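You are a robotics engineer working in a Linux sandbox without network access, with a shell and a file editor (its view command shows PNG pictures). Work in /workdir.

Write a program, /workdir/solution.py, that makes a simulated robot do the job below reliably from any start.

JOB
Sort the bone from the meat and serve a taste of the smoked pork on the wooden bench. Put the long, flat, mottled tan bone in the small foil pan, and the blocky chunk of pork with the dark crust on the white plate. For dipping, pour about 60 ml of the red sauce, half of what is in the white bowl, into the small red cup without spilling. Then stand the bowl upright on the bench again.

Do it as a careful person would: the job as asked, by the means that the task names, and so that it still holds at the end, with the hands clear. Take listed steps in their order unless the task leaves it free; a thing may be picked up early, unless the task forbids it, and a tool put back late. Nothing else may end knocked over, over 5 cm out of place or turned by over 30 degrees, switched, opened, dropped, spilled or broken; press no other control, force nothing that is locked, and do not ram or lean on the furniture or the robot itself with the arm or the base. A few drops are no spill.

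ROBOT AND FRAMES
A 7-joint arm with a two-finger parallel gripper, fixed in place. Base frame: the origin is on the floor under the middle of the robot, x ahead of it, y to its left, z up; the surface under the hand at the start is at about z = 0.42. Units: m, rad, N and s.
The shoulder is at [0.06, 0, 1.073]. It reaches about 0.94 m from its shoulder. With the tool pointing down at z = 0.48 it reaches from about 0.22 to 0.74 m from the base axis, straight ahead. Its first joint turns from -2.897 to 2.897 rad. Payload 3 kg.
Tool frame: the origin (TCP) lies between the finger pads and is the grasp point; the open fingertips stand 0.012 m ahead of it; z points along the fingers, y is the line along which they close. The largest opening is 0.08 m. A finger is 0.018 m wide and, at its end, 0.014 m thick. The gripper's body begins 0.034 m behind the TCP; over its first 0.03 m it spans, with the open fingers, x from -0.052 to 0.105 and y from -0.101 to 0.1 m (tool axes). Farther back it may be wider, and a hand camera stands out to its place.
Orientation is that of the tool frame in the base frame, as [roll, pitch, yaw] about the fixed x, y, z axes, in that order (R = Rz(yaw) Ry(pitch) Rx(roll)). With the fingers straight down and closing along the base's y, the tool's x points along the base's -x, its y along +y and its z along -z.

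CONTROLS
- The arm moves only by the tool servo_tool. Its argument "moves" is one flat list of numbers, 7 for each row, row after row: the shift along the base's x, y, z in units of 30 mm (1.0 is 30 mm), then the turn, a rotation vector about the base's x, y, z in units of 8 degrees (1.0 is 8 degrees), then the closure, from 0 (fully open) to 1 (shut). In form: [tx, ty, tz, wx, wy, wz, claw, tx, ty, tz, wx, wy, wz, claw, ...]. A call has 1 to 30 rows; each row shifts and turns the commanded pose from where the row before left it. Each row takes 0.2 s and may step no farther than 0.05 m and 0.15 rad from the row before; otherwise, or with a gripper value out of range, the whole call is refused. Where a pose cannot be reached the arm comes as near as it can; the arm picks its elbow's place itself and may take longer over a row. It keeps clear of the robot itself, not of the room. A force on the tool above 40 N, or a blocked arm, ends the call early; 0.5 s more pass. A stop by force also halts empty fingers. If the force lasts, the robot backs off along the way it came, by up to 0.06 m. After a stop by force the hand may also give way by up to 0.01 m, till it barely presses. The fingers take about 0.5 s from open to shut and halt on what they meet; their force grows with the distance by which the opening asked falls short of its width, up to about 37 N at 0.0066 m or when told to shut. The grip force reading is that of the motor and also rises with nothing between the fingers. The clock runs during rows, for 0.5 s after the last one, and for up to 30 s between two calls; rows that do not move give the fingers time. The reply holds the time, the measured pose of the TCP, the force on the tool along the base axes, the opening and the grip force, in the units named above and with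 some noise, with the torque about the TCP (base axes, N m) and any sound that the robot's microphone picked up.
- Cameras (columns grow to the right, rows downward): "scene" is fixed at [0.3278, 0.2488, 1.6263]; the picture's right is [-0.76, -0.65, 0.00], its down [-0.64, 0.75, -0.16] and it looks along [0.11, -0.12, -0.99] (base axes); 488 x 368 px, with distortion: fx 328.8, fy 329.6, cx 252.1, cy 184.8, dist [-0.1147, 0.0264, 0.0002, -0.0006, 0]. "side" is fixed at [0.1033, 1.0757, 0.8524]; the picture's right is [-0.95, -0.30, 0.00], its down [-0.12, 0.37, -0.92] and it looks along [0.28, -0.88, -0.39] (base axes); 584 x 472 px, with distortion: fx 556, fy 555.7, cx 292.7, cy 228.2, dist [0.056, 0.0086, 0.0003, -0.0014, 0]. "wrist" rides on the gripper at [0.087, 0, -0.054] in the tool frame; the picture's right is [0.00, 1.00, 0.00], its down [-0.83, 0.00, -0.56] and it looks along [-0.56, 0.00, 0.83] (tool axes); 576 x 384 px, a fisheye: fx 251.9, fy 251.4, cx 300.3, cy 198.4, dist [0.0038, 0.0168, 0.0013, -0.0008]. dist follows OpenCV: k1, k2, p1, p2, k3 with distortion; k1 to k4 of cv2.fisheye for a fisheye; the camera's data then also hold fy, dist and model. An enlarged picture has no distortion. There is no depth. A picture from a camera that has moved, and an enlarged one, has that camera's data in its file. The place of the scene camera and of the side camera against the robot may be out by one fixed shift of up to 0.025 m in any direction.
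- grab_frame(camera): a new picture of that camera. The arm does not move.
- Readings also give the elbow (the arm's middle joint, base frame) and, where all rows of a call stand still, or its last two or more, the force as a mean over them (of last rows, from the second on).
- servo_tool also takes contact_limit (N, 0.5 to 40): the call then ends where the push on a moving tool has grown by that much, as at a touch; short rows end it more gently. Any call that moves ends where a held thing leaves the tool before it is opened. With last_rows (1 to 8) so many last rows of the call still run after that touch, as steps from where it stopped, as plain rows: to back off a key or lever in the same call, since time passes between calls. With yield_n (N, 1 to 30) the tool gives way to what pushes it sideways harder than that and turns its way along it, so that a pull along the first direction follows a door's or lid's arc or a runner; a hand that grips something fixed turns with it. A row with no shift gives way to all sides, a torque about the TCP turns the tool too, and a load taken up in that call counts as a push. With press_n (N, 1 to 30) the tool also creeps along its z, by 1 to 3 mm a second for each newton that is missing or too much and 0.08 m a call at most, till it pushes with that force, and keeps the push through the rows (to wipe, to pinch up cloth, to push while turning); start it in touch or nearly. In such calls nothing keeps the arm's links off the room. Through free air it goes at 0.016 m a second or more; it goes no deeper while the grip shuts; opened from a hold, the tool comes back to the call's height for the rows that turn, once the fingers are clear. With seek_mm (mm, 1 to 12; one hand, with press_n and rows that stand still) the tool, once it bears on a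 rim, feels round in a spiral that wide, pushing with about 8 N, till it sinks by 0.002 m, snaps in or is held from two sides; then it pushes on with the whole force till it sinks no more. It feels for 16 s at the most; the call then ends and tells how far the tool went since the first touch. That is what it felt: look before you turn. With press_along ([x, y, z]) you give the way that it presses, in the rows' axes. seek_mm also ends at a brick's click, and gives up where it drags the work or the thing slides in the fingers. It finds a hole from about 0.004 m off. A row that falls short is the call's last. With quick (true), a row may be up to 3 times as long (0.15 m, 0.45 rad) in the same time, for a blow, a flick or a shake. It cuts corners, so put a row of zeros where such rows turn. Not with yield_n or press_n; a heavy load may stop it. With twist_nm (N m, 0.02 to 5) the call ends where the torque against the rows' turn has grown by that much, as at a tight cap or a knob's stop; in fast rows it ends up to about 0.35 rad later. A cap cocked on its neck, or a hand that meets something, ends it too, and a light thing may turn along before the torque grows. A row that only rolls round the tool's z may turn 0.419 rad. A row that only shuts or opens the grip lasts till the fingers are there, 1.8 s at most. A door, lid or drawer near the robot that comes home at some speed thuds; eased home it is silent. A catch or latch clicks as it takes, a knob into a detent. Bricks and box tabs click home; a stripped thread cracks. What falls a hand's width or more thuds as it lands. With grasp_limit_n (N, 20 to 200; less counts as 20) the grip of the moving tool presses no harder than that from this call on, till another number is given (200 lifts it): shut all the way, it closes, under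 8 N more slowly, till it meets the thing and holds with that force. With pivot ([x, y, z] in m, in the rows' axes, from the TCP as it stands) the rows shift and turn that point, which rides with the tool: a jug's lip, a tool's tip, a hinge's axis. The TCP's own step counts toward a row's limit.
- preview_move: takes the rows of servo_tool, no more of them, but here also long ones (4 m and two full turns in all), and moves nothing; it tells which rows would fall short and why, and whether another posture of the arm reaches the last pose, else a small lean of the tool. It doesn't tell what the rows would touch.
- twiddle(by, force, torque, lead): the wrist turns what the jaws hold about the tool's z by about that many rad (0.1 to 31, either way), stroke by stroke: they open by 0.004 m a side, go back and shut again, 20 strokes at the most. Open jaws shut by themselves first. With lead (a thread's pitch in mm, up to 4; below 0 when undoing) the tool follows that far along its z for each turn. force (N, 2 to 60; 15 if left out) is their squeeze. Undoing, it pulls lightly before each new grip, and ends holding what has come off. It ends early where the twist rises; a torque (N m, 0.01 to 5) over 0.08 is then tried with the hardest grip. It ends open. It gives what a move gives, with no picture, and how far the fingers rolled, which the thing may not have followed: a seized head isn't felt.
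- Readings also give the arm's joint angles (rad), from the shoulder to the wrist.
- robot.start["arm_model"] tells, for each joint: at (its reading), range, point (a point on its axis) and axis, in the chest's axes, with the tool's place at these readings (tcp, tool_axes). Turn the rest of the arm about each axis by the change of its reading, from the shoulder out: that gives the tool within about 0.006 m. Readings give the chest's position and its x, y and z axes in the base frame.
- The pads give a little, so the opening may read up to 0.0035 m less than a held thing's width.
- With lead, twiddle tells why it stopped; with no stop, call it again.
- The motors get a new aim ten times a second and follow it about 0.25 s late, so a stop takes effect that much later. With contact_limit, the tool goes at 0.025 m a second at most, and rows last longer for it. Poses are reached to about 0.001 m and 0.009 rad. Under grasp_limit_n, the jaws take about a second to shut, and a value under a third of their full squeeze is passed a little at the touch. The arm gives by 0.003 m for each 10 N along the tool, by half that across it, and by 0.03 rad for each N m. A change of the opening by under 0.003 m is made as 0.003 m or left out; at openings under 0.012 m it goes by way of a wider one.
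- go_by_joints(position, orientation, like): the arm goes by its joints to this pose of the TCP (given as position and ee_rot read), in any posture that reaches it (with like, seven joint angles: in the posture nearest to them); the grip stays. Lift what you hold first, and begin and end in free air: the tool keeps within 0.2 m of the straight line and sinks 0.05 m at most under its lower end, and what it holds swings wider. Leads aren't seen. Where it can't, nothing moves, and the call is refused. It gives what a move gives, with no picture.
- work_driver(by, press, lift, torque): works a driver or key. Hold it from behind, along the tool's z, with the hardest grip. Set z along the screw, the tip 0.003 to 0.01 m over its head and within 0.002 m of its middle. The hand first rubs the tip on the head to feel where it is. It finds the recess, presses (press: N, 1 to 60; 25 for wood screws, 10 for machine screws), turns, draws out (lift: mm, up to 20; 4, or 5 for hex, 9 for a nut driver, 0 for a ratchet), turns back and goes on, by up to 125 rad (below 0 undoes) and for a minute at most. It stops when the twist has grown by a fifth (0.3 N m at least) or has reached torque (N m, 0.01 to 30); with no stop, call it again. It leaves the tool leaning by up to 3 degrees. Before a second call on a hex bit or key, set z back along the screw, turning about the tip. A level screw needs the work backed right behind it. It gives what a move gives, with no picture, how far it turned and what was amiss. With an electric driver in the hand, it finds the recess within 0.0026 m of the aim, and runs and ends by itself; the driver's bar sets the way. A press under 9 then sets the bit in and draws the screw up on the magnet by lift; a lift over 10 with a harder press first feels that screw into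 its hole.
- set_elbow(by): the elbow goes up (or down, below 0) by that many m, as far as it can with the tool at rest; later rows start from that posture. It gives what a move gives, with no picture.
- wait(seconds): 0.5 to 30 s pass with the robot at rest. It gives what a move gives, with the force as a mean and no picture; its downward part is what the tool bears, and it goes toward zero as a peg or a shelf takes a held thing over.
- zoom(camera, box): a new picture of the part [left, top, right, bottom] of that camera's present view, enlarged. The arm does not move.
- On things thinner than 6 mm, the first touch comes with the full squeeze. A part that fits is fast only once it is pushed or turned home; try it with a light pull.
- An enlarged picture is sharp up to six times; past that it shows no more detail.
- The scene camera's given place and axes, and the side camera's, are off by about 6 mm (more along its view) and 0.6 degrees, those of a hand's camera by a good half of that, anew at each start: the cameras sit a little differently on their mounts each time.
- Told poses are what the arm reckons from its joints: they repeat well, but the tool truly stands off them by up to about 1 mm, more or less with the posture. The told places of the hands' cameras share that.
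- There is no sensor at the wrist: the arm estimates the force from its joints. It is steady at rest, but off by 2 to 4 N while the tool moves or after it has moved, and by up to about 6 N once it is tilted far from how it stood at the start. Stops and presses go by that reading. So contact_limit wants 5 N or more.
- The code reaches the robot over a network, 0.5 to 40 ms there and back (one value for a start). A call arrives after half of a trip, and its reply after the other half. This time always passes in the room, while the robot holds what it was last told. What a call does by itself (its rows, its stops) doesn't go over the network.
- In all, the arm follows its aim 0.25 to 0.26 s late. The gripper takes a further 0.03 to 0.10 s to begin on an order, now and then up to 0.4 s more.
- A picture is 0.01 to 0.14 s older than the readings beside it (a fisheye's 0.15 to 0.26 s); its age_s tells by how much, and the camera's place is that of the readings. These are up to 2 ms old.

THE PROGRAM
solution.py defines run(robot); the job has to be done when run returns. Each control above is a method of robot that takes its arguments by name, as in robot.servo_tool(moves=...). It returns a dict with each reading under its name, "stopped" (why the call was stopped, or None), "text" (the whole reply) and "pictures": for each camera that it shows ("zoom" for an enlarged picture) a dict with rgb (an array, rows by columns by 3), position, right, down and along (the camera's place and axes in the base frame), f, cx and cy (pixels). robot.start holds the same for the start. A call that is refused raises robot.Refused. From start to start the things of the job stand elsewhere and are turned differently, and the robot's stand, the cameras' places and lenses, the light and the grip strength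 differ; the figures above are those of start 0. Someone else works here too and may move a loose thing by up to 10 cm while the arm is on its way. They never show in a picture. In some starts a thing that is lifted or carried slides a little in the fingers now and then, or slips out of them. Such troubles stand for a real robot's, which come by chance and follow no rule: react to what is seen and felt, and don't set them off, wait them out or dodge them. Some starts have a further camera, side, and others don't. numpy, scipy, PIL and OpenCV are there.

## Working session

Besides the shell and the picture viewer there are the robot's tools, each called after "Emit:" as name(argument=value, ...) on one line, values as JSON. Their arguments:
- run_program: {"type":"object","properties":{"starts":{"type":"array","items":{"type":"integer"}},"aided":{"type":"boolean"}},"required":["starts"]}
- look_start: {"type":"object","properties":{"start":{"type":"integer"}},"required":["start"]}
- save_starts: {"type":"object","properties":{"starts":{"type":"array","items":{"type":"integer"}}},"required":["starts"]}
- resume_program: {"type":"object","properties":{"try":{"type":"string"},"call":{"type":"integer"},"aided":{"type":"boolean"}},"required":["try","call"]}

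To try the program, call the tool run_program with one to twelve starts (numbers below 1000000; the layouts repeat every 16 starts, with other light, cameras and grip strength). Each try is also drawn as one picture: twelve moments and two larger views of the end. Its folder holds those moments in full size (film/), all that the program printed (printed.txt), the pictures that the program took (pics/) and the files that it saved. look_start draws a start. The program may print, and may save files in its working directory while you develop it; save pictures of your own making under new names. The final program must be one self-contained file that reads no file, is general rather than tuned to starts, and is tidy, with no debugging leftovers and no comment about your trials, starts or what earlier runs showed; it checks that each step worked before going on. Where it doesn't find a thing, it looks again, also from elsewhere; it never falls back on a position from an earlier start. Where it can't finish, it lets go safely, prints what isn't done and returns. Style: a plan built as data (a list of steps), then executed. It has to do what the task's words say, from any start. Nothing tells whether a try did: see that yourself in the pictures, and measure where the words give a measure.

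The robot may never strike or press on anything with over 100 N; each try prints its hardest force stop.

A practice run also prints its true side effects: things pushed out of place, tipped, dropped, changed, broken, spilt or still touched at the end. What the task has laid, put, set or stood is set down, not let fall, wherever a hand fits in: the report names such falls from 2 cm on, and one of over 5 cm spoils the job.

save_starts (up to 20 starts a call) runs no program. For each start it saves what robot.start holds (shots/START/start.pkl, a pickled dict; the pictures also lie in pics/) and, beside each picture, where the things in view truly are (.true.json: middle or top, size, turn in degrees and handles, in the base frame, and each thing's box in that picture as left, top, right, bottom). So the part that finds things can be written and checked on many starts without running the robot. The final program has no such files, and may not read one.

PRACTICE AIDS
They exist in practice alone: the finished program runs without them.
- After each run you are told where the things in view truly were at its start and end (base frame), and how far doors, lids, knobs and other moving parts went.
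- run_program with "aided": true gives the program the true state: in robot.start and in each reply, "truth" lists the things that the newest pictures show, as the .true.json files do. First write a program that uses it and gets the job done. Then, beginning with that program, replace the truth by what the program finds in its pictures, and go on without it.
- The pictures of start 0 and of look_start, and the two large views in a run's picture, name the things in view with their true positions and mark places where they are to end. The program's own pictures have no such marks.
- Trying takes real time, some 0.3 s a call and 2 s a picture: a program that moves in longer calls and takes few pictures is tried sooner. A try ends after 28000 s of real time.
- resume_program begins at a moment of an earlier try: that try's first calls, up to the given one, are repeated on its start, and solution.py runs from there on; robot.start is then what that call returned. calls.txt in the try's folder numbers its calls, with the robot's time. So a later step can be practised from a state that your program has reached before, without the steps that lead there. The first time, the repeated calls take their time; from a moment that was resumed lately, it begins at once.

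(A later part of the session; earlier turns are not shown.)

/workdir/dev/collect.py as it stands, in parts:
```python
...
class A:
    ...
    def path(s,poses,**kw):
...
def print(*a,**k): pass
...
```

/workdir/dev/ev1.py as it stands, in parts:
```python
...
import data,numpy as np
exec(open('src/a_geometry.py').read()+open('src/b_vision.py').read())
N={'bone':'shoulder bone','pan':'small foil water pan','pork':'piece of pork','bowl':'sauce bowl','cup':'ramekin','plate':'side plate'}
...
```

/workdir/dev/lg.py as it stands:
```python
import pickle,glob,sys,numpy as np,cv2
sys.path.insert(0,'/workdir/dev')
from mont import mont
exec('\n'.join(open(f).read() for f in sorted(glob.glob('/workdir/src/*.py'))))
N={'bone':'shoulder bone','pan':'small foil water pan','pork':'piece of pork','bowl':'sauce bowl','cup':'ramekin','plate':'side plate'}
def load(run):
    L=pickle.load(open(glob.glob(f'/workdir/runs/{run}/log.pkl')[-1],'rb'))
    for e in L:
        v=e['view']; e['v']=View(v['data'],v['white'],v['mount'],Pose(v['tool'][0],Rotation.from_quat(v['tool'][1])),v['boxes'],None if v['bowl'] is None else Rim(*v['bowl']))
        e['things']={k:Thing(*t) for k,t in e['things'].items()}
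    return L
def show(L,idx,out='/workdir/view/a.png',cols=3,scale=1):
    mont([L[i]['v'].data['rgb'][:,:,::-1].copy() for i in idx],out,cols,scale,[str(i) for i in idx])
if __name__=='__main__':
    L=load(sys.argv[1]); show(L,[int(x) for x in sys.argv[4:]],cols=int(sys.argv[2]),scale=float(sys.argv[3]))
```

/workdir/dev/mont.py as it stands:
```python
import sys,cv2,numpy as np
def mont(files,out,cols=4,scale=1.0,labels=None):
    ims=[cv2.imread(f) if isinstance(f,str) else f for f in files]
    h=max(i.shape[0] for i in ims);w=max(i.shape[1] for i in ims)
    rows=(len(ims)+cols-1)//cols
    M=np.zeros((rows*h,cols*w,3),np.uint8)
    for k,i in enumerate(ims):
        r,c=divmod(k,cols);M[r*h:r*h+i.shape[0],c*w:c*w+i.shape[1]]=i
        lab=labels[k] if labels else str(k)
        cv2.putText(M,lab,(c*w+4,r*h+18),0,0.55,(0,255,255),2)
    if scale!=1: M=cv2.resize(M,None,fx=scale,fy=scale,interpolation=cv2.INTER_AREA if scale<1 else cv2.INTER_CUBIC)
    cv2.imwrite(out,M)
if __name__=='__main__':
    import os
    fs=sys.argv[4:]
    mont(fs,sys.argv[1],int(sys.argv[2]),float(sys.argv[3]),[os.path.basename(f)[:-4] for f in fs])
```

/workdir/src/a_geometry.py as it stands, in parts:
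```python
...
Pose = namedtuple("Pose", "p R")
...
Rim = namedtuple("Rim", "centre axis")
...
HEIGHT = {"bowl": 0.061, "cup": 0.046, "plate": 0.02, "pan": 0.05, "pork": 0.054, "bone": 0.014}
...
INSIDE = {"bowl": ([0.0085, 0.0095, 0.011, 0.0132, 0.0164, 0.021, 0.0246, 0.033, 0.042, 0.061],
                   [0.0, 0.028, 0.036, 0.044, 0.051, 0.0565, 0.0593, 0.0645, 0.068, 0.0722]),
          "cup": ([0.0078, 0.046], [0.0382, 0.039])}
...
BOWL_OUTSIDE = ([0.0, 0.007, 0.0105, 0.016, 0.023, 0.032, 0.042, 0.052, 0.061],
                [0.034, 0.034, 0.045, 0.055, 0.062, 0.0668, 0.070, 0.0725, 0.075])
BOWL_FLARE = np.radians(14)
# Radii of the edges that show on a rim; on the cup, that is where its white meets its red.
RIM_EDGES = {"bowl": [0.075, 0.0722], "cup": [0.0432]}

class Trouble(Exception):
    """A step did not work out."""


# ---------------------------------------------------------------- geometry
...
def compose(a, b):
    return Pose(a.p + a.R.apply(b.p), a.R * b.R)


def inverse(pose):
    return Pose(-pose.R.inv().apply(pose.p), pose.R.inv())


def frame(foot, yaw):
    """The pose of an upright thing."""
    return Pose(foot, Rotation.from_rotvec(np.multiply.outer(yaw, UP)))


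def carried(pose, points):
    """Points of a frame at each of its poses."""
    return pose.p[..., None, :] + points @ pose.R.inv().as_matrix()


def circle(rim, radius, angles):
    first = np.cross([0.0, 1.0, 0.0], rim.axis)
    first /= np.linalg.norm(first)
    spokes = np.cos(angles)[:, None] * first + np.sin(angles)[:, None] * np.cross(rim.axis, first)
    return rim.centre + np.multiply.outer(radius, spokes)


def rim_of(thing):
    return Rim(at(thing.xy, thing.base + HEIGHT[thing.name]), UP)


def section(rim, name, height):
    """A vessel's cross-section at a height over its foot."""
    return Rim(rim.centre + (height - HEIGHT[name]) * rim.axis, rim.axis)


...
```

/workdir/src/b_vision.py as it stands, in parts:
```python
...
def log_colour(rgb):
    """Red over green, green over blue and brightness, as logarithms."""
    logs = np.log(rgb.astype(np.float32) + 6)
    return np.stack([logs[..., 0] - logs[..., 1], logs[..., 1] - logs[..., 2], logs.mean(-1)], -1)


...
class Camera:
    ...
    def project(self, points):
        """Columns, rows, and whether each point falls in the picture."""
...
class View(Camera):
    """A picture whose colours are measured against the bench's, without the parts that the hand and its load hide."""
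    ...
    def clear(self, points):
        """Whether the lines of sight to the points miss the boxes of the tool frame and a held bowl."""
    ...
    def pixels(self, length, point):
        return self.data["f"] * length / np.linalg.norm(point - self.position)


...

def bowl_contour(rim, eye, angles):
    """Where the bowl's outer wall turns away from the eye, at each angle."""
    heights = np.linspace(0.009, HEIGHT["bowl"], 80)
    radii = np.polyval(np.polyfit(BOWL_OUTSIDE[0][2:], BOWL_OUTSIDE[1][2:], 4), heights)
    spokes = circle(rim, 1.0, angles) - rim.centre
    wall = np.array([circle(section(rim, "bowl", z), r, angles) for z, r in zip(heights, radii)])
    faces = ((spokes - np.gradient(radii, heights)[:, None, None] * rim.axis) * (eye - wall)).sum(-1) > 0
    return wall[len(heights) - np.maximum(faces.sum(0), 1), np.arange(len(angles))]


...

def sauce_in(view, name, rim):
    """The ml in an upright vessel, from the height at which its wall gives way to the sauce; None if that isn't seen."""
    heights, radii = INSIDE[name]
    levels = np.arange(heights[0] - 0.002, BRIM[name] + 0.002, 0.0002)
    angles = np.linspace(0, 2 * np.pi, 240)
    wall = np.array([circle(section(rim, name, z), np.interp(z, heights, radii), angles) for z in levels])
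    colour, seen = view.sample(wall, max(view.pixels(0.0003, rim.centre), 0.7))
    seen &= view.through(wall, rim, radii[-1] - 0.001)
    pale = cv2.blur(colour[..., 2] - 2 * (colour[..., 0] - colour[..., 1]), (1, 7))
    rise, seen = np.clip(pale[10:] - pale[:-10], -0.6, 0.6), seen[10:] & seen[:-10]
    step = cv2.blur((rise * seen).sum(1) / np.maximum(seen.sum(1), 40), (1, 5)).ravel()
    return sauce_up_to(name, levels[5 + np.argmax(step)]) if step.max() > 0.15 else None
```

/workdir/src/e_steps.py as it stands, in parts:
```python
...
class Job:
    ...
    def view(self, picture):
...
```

View /workdir/view/a.png

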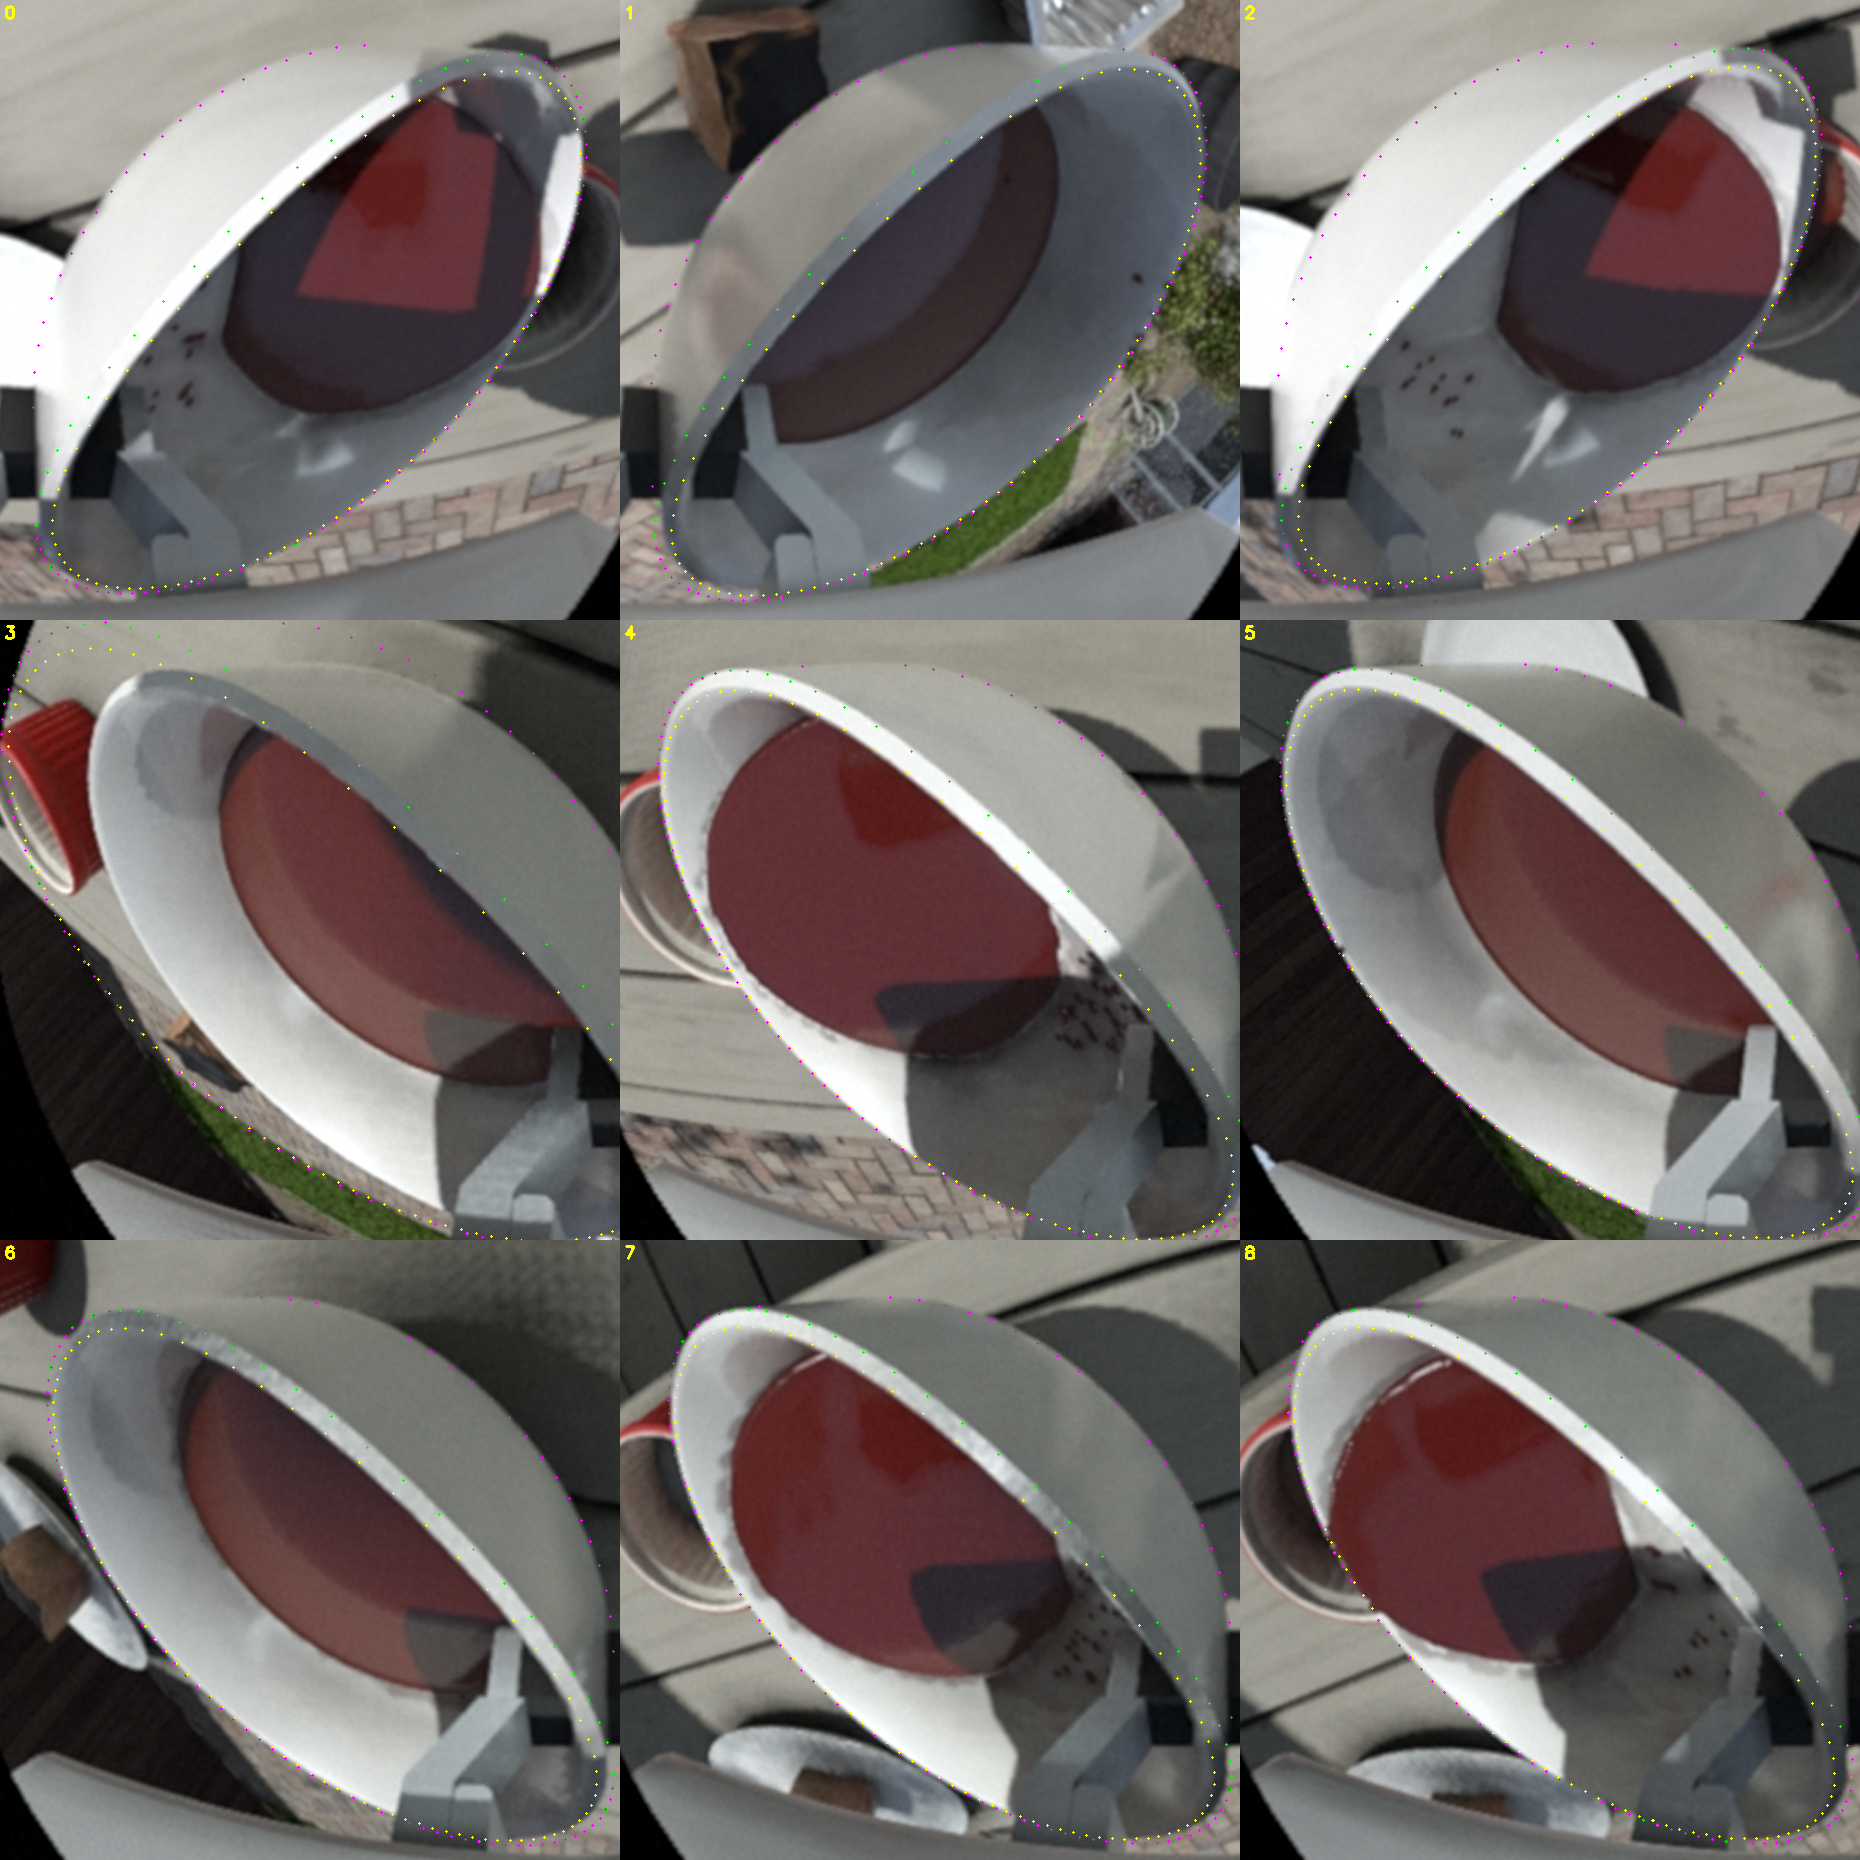

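```bash
cd /workdir && python3 - <<'E'
s=open('src/b_vision.py').read()
i=s.index('def bowl_contour'); j=s.index('def sauce_in')
s=s[:i]+'''def rim_edges(name, rim, eye, angles):
    """The edges that show on a vessel's rim, as (points at each angle, whether each shows from the eye)."""
    everywhere = np.ones(len(angles), bool)
    if name == "cup":
        return [(circle(rim, CUP_LINING, angles), everywhere)]
    heights = np.linspace(0.009, HEIGHT["bowl"], 80)
    radii = np.polyval(np.polyfit(*np.array(BOWL_OUTSIDE)[:, 2:], 4), heights)
    wall = np.array([circle(section(rim, name, z), r, angles) for z, r in zip(heights, radii)])
    normals = circle(rim, 1.0, angles) - rim.centre - np.gradient(radii, heights)[:, None, None] * rim.axis
    facing = ((normals * (eye - wall)).sum(-1) > 0).sum(0)
    belly = wall[-np.maximum(facing, 1), np.arange(len(angles))]
    return [(wall[-1], everywhere), (circle(rim, INSIDE[name][1][-1], angles), facing > 0), (belly, facing > 25)]


def fit_rim(view, name, rim, shift, turn=0.0, pivot=None):
    """How well a vessel's rim can follow the picture's edges, from 0 to 1, and the pose at which it does.

    The search spreads by the shift along the pivot's axes and by the turn about them, and narrows from round to round.
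    """
    pivot = pivot or frame(rim.centre, 0.0)
    curves, shown = map(np.array, zip(*rim_edges(name, rim, view.position, np.linspace(0, 2 * np.pi, 120))))
    column, row, inside = view.project(curves)
    seen = shown & inside & view.clear(curves)
    if seen[0].mean() < 0.15:
        return 0.0, rim
    outward = np.arctan2(np.gradient(column, axis=1), -np.gradient(row, axis=1))[seen][:, None]
    points = carried(inverse(pivot), curves[seen])
    random = np.random.default_rng(0)
    mean, spread = np.zeros(6), np.diag(np.append(np.broadcast_to(shift, 3), np.broadcast_to(turn, 3)) ** 2 + 1e-14)
    for blur in (0.0016, 0.0008, 0.0004):
        sigma = max(view.pixels(blur, rim.centre), 0.8)
        slopes = np.gradient(cv2.GaussianBlur(log_colour(view.data["rgb"]) * np.float32(sigma), (0, 0), sigma), axis=(0, 1))
        for _ in range(6):
            trials = random.multivariate_normal(mean, spread, 600)
            column, row, _ = view.project(carried(compose(pivot, Pose(trials[:, :3], Rotation.from_rotvec(trials[:, 3:]))), points))
            dy, dx = (cv2.remap(s, column.astype(np.float32), row.astype(np.float32), cv2.INTER_LINEAR) for s in slopes)
            across, along = dx * np.cos(outward) + dy * np.sin(outward), dy * np.cos(outward) - dx * np.sin(outward)
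            contrast = across[..., 0] if name == "cup" else np.linalg.norm(across, axis=-1) - 2 * np.linalg.norm(along, axis=-1)
            contrast = np.maximum(contrast, 0)
            fits = (contrast / (contrast + 0.02)).mean(1)
            best = np.argsort(-fits)[:30]
            spread = 0.3 * spread + 0.7 * (trials[best] - mean).T @ (trials[best] - mean) / len(best)
            mean = trials[best].mean(0)
    moved = compose(compose(pivot, Pose(mean[:3], Rotation.from_rotvec(mean[3:]))), inverse(pivot))
    return float(fits.max()), Rim(moved.p + moved.R.apply(rim.centre), moved.R.apply(rim.axis))


'''+s[j:]
open('src/b_vision.py','w').write(s)
s=open('src/a_geometry.py').read()
i=s.index('# Radii of the edges'); j=s.index('\n\n\nclass Trouble')
s=s[:i]+"CUP_LINING = 0.0432  # the radius at which the white of the cup's rim meets its red"+s[j:]
open('src/a_geometry.py','w').write(s)
E
cat > dev/ev4.py <<'E'
import sys,time;sys.path.insert(0,'dev')
from lg import *
rg=np.random.default_rng(1)
for run in sys.argv[1:]:
  L=load(run)
  for i,e in enumerate(L[:70]):
    v=e['v']
    if v.bowl is None and not v.data.get('model') and 'bowl' in e['things']:
        q,rim=fit_rim(v,'bowl',rim_of(e['things']['bowl']),[.002,.002,.005]); 
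        if q>0: print(run,i,'standing',round(q,2),sauce_in(v,'bowl',rim))
    if v.bowl is None or not v.data.get('model') or (i and e['call']==L[i-1]['call']+1): continue
    bare=View(v.data,v.white,e['view']['mount'],v.tool,v.boxes); t=e['truth'][N['bowl']]; o=[]; t0=time.time()
    for slip in (0,1):
      m=compose(compose(v.tool,Pose(slip*rg.choice([-1,1],3)*[.005,0,.005],Rotation.from_rotvec(slip*rg.choice([-1,1],3)*[.03,.12,.02]))),inverse(v.tool))
      r0=Rim(m.p+m.R.apply(v.bowl.centre),m.R.apply(v.bowl.axis))
      for k in (1,2.5,5):
        q,r=fit_rim(bare,'bowl',r0,k*np.array([.0012,.0004,.0012]),k*np.array([.016,.03,.008]),v.tool)
        o.append(f"q{q:.2f} d{np.linalg.norm(r.centre-.0305*r.axis-t['centre'])*1e3:4.1f} t{np.degrees(np.arccos(r.axis[2]))-t['tilt']:+4.1f}")
    print(run[-2:],i,*o,f'{time.time()-t0:.1f}s',sep=' | ')
E
python3 dev/ev4.py 008_start18 008_start19 007_start0
```

```text
008_start18 12 standing 0.89 113.42348352330083
18 | 17 | q0.67 d 2.3 t+0.8 | q0.67 d 2.4 t+0.8 | q0.67 d 2.3 t+0.8 | q0.67 d 2.6 t+0.6 | q0.67 d 2.6 t+0.6 | q0.67 d 2.6 t+0.7 | 1.1s
18 | 18 | q0.49 d 9.0 t+0.3 | q0.56 d 1.9 t+0.3 | q0.65 d 1.2 t-0.4 | q0.43 d 9.6 t+0.2 | q0.59 d 1.6 t-0.3 | q0.59 d 1.6 t-0.3 | 1.1s
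18 | 19 | q0.59 d 2.3 t-0.3 | q0.56 d 2.4 t+0.0 | q0.59 d 2.5 t-0.2 | q0.54 d 1.7 t+0.1 | q0.54 d 2.5 t+0.6 | q0.56 d 2.3 t+0.3 | 1.1s
18 | 20 | q0.57 d 2.7 t+1.1 | q0.62 d 0.9 t+0.0 | q0.62 d 1.9 t+0.5 | q0.50 d 5.0 t+4.2 | q0.63 d 2.3 t+0.7 | q0.64 d 2.6 t+0.7 | 1.1s
18 | 23 | q0.70 d 2.2 t+0.1 | q0.69 d 2.1 t+0.2 | q0.70 d 2.2 t+0.1 | q0.63 d 2.6 t+0.1 | q0.65 d 2.1 t+0.1 | q0.66 d 2.3 t+0.2 | 1.2s
18 | 27 | q0.54 d 2.7 t+0.2 | q0.60 d 2.5 t-0.5 | q0.60 d 2.7 t-0.5 | q0.29 d 6.0 t+2.5 | q0.57 d 2.5 t-0.2 | q0.59 d 2.5 t+0.3 | 1.1s
18 | 28 | q0.53 d 1.1 t+0.7 | q0.57 d 2.4 t-0.4 | q0.60 d 1.1 t-0.0 | q0.45 d 3.7 t+3.0 | q0.57 d 2.2 t+0.6 | q0.45 d 2.6 t+2.9 | 1.2s
18 | 29 | q0.55 d 2.7 t+0.4 | q0.58 d 2.0 t+0.1 | q0.60 d 1.2 t+0.1 | q0.55 d 2.2 t+0.6 | q0.58 d 1.4 t+0.4 | q0.59 d 1.4 t+0.3 | 1.2s
18 | 32 | q0.68 d 2.7 t+0.8 | q0.68 d 2.7 t+0.8 | q0.68 d 2.7 t+0.8 | q0.66 d 1.5 t+0.3 | q0.67 d 2.9 t+1.0 | q0.67 d 2.9 t+1.0 | 1.2s
18 | 36 | q0.55 d 1.5 t+1.0 | q0.54 d 1.8 t+0.2 | q0.60 d 0.8 t+0.1 | q0.19 d 9.5 t+5.7 | q0.58 d 1.0 t+0.2 | q0.59 d 1.1 t+0.3 | 1.2s
18 | 37 | q0.57 d 3.3 t+1.3 | q0.64 d 1.7 t+0.0 | q0.65 d 1.8 t+0.1 | q0.61 d 2.5 t+0.6 | q0.45 d 4.2 t+4.1 | q0.60 d 2.2 t+0.5 | 1.2s
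18 | 38 | q0.49 d 1.9 t+1.2 | q0.59 d 1.3 t+0.7 | q0.61 d 1.1 t+0.2 | q0.28 d11.3 t-1.1 | q0.61 d 1.5 t+0.4 | q0.61 d 1.5 t+0.4 | 1.2s
18 | 41 | q0.64 d 3.0 t-0.4 | q0.72 d 2.0 t-0.2 | q0.72 d 2.1 t-0.2 | q0.68 d 1.3 t+0.2 | q0.68 d 1.3 t+0.2 | q0.68 d 1.3 t+0.2 | 1.2s
18 | 45 | q0.55 d 1.8 t+0.9 | q0.56 d 1.7 t+1.0 | q0.58 d 1.9 t+0.7 | q0.39 d10.2 t+4.8 | q0.57 d 1.7 t+0.5 | q0.57 d 2.0 t+0.8 | 1.3s
18 | 46 | q0.52 d 1.9 t+1.6 | q0.59 d 2.1 t+0.8 | q0.62 d 1.1 t+0.4 | q0.46 d 3.2 t+3.1 | q0.45 d 2.9 t+3.6 | q0.46 d 4.2 t+3.9 | 1.2s
18 | 47 | q0.40 d 5.1 t+3.6 | q0.51 d 2.7 t+3.3 | q0.51 d 2.6 t+3.3 | q0.44 d 4.1 t+2.5 | q0.50 d 1.4 t+2.5 | q0.51 d 1.9 t+3.0 | 1.3s
18 | 50 | q0.72 d 1.8 t-0.7 | q0.72 d 1.8 t-0.7 | q0.71 d 1.2 t-0.6 | q0.68 d 1.4 t-0.5 | q0.70 d 2.1 t-0.9 | q0.70 d 1.9 t-0.8 | 1.2s
18 | 54 | q0.55 d 1.8 t+0.4 | q0.60 d 1.4 t-0.7 | q0.60 d 1.6 t-0.8 | q0.38 d10.4 t+3.9 | q0.57 d 1.9 t-0.7 | q0.58 d 1.8 t-0.5 | 1.3s
18 | 55 | q0.46 d 0.6 t+1.0 | q0.61 d 1.9 t+1.0 | q0.61 d 1.6 t+0.9 | q0.57 d 1.9 t+1.2 | q0.57 d 1.5 t+0.9 | q0.57 d 1.6 t+0.9 | 1.3s
18 | 56 | q0.47 d 0.9 t+0.2 | q0.57 d 1.2 t+1.0 | q0.61 d 1.2 t-0.1 | q0.55 d 1.6 t+0.3 | q0.58 d 1.1 t-0.4 | q0.57 d 1.5 t-0.1 | 1.3s
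18 | 59 | q0.71 d 1.7 t+0.4 | q0.71 d 1.7 t+0.4 | q0.71 d 1.7 t+0.4 | q0.70 d 2.4 t+0.8 | q0.70 d 2.1 t+0.6 | q0.70 d 2.1 t+0.6 | 1.3s
18 | 63 | q0.57 d 1.8 t-0.0 | q0.61 d 2.1 t+0.2 | q0.63 d 1.8 t-0.1 | q0.61 d 1.8 t-0.1 | q0.61 d 1.6 t-0.0 | q0.61 d 2.3 t-0.0 | 1.3s
18 | 64 | q0.52 d 3.3 t+1.5 | q0.63 d 1.7 t-0.2 | q0.62 d 1.3 t-0.5 | q0.56 d 2.3 t-0.3 | q0.63 d 1.8 t-0.1 | q0.63 d 2.2 t-0.1 | 1.3s
18 | 65 | q0.55 d 2.2 t+0.4 | q0.60 d 1.4 t+0.2 | q0.63 d 1.5 t-0.1 | q0.60 d 1.7 t+0.2 | q0.63 d 1.5 t-0.0 | q0.62 d 1.5 t-0.5 | 1.2s
18 | 68 | q0.66 d 2.7 t+1.0 | q0.71 d 1.6 t+0.6 | q0.71 d 1.6 t+0.6 | q0.71 d 1.7 t+0.7 | q0.71 d 1.7 t+0.7 | q0.71 d 1.7 t+0.7 | 1.3s
008_start19 12 standing 0.88 111.25416624497015
19 | 17 | q0.69 d 1.2 t+0.5 | q0.69 d 1.2 t+0.5 | q0.69 d 1.2 t+0.5 | q0.68 d 1.6 t+0.8 | q0.68 d 1.2 t+0.7 | q0.68 d 1.4 t+0.6 | 1.3s
19 | 18 | q0.73 d 1.1 t+0.1 | q0.74 d 1.1 t+0.2 | q0.74 d 1.1 t+0.2 | q0.53 d 2.2 t+0.7 | q0.71 d 1.2 t+0.2 | q0.71 d 1.2 t+0.2 | 1.3s
19 | 19 | q0.73 d 1.1 t-0.2 | q0.75 d 1.6 t-0.1 | q0.75 d 1.6 t-0.1 | q0.73 d 1.8 t-0.1 | q0.73 d 1.8 t-0.1 | q0.73 d 1.7 t-0.1 | 1.4s
19 | 20 | q0.73 d 1.4 t-0.6 | q0.73 d 1.5 t-0.5 | q0.73 d 1.4 t-0.5 | q0.73 d 1.6 t-0.4 | q0.73 d 1.7 t-0.3 | q0.73 d 1.5 t-0.6 | 1.4s
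19 | 23 | q0.85 d 1.6 t-0.5 | q0.85 d 1.6 t-0.5 | q0.85 d 1.6 t-0.5 | q0.82 d 1.7 t-0.5 | q0.82 d 1.9 t-0.4 | q0.82 d 1.9 t-0.4 | 1.3s
19 | 27 | q0.72 d 0.7 t+0.4 | q0.72 d 0.7 t+0.4 | q0.72 d 0.7 t+0.4 | q0.30 d 9.2 t+2.5 | q0.67 d 1.1 t+0.4 | q0.67 d 1.1 t+0.4 | 1.4s
19 | 28 | q0.74 d 0.8 t+0.2 | q0.73 d 0.8 t+0.2 | q0.74 d 0.8 t+0.2 | q0.24 d 9.4 t-1.0 | q0.67 d 1.2 t+0.4 | q0.67 d 1.2 t+0.4 | 1.4s
19 | 29 | q0.72 d 0.8 t+0.1 | q0.73 d 0.8 t+0.2 | q0.73 d 0.7 t+0.2 | q0.33 d 8.5 t+2.3 | q0.65 d 1.9 t+0.4 | q0.66 d 2.4 t+0.5 | 1.4s
19 | 32 | q0.84 d 1.1 t+0.1 | q0.85 d 1.2 t+0.2 | q0.85 d 1.3 t+0.2 | q0.83 d 1.4 t+0.2 | q0.83 d 1.6 t+0.2 | q0.83 d 1.5 t+0.2 | 1.3s
19 | 36 | q0.72 d 0.4 t-0.4 | q0.73 d 0.5 t-0.5 | q0.73 d 0.3 t-0.4 | q0.61 d 0.6 t-0.8 | q0.66 d 0.5 t-0.3 | q0.67 d 0.6 t-0.3 | 1.3s
19 | 37 | q0.72 d 1.0 t+0.3 | q0.73 d 1.1 t+0.4 | q0.73 d 1.1 t+0.4 | q0.71 d 1.4 t+0.4 | q0.72 d 1.5 t+0.1 | q0.72 d 1.5 t+0.1 | 1.2s
19 | 38 | q0.73 d 0.3 t-0.5 | q0.73 d 0.4 t-0.4 | q0.73 d 0.3 t-0.5 | q0.71 d 0.7 t-0.4 | q0.71 d 0.7 t-0.4 | q0.71 d 0.7 t-0.4 | 1.3s
19 | 41 | q0.85 d 1.2 t-0.3 | q0.85 d 1.3 t-0.3 | q0.85 d 1.2 t-0.3 | q0.82 d 1.6 t-0.1 | q0.82 d 1.6 t-0.1 | q0.82 d 1.6 t-0.1 | 1.3s
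19 | 45 | q0.76 d 1.2 t+0.1 | q0.76 d 1.3 t+0.1 | q0.76 d 1.3 t+0.1 | q0.73 d 1.4 t+0.1 | q0.73 d 1.6 t+0.2 | q0.73 d 1.6 t+0.2 | 1.3s
19 | 46 | q0.72 d 0.8 t+0.3 | q0.72 d 0.8 t+0.2 | q0.73 d 0.8 t+0.1 | q0.71 d 0.8 t-0.0 | q0.71 d 0.8 t-0.0 | q0.72 d 1.0 t+0.1 | 1.3s
19 | 47 | q0.73 d 1.1 t+0.0 | q0.74 d 0.9 t-0.2 | q0.74 d 0.9 t-0.2 | q0.73 d 1.1 t-0.1 | q0.73 d 0.9 t-0.1 | q0.73 d 1.0 t-0.1 | 1.3s
19 | 50 | q0.84 d 0.9 t+0.1 | q0.84 d 0.9 t+0.1 | q0.84 d 0.9 t+0.1 | q0.84 d 1.0 t+0.2 | q0.84 d 1.3 t+0.3 | q0.84 d 1.3 t+0.3 | 1.2s
007_start0 29 standing 0.83 111.25416624497015
t0 | 34 | q0.73 d 2.5 t+0.2 | q0.72 d 2.0 t+0.0 | q0.73 d 2.5 t+0.2 | q0.72 d 2.7 t+0.3 | q0.72 d 2.7 t+0.3 | q0.72 d 2.7 t+0.3 | 1.1s
t0 | 35 | q0.78 d 2.3 t+0.5 | q0.79 d 2.8 t+0.6 | q0.79 d 2.8 t+0.6 | q0.51 d 6.2 t+1.6 | q0.75 d 3.0 t+0.7 | q0.75 d 3.0 t+0.7 | 1.2s
t0 | 37 | q0.80 d 2.7 t+0.8 | q0.80 d 2.5 t+0.7 | q0.80 d 2.5 t+0.7 | q0.53 d10.0 t+1.4 | q0.76 d 2.0 t+0.6 | q0.77 d 2.1 t+0.6 | 1.2s
t0 | 38 | q0.79 d 1.6 t-0.1 | q0.80 d 2.1 t+0.2 | q0.80 d 2.2 t+0.2 | q0.71 d 2.7 t+0.4 | q0.72 d 2.8 t+0.3 | q0.72 d 2.8 t+0.3 | 1.1s
t0 | 39 | q0.78 d 2.2 t+0.5 | q0.78 d 2.2 t+0.5 | q0.78 d 2.2 t+0.5 | q0.75 d 2.8 t+0.7 | q0.76 d 2.5 t+0.4 | q0.76 d 2.5 t+0.4 | 1.1s
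t0 | 40 | q0.75 d 2.1 t-0.1 | q0.78 d 2.3 t+0.1 | q0.78 d 2.3 t+0.1 | q0.77 d 3.1 t+0.5 | q0.78 d 3.0 t+0.4 | q0.78 d 3.0 t+0.4 | 1.0s
t0 | 41 | q0.75 d 2.5 t+0.2 | q0.74 d 2.2 t+0.2 | q0.75 d 2.6 t+0.3 | q0.77 d 2.7 t+0.4 | q0.77 d 2.7 t+0.4 | q0.77 d 2.7 t+0.4 | 1.0s
t0 | 42 | q0.74 d 1.7 t+0.2 | q0.75 d 1.7 t+0.1 | q0.75 d 1.9 t+0.4 | q0.71 d 2.1 t+0.4 | q0.71 d 1.9 t+0.3 | q0.71 d 2.0 t+0.3 | 1.1s
t0 | 43 | q0.76 d 1.3 t+0.6 | q0.75 d 1.7 t+0.7 | q0.76 d 1.3 t+0.6 | q0.74 d 1.3 t+0.5 | q0.74 d 1.4 t+0.5 | q0.74 d 1.3 t+0.5 | 1.1s
t0 | 44 | q0.79 d 2.1 t-0.5 | q0.79 d 2.0 t-0.5 | q0.79 d 2.1 t-0.5 | q0.41 d14.2 t+7.0 | q0.78 d 1.9 t-0.6 | q0.78 d 1.9 t-0.6 | 1.1s
t0 | 45 | q0.77 d 1.6 t-0.5 | q0.77 d 1.6 t-0.4 | q0.77 d 1.6 t-0.4 | q0.75 d 2.3 t-0.2 | q0.74 d 1.7 t-0.6 | q0.75 d 2.3 t-0.3 | 1.1s
007_start0 47 standing 0.77 32.35706104848003
```

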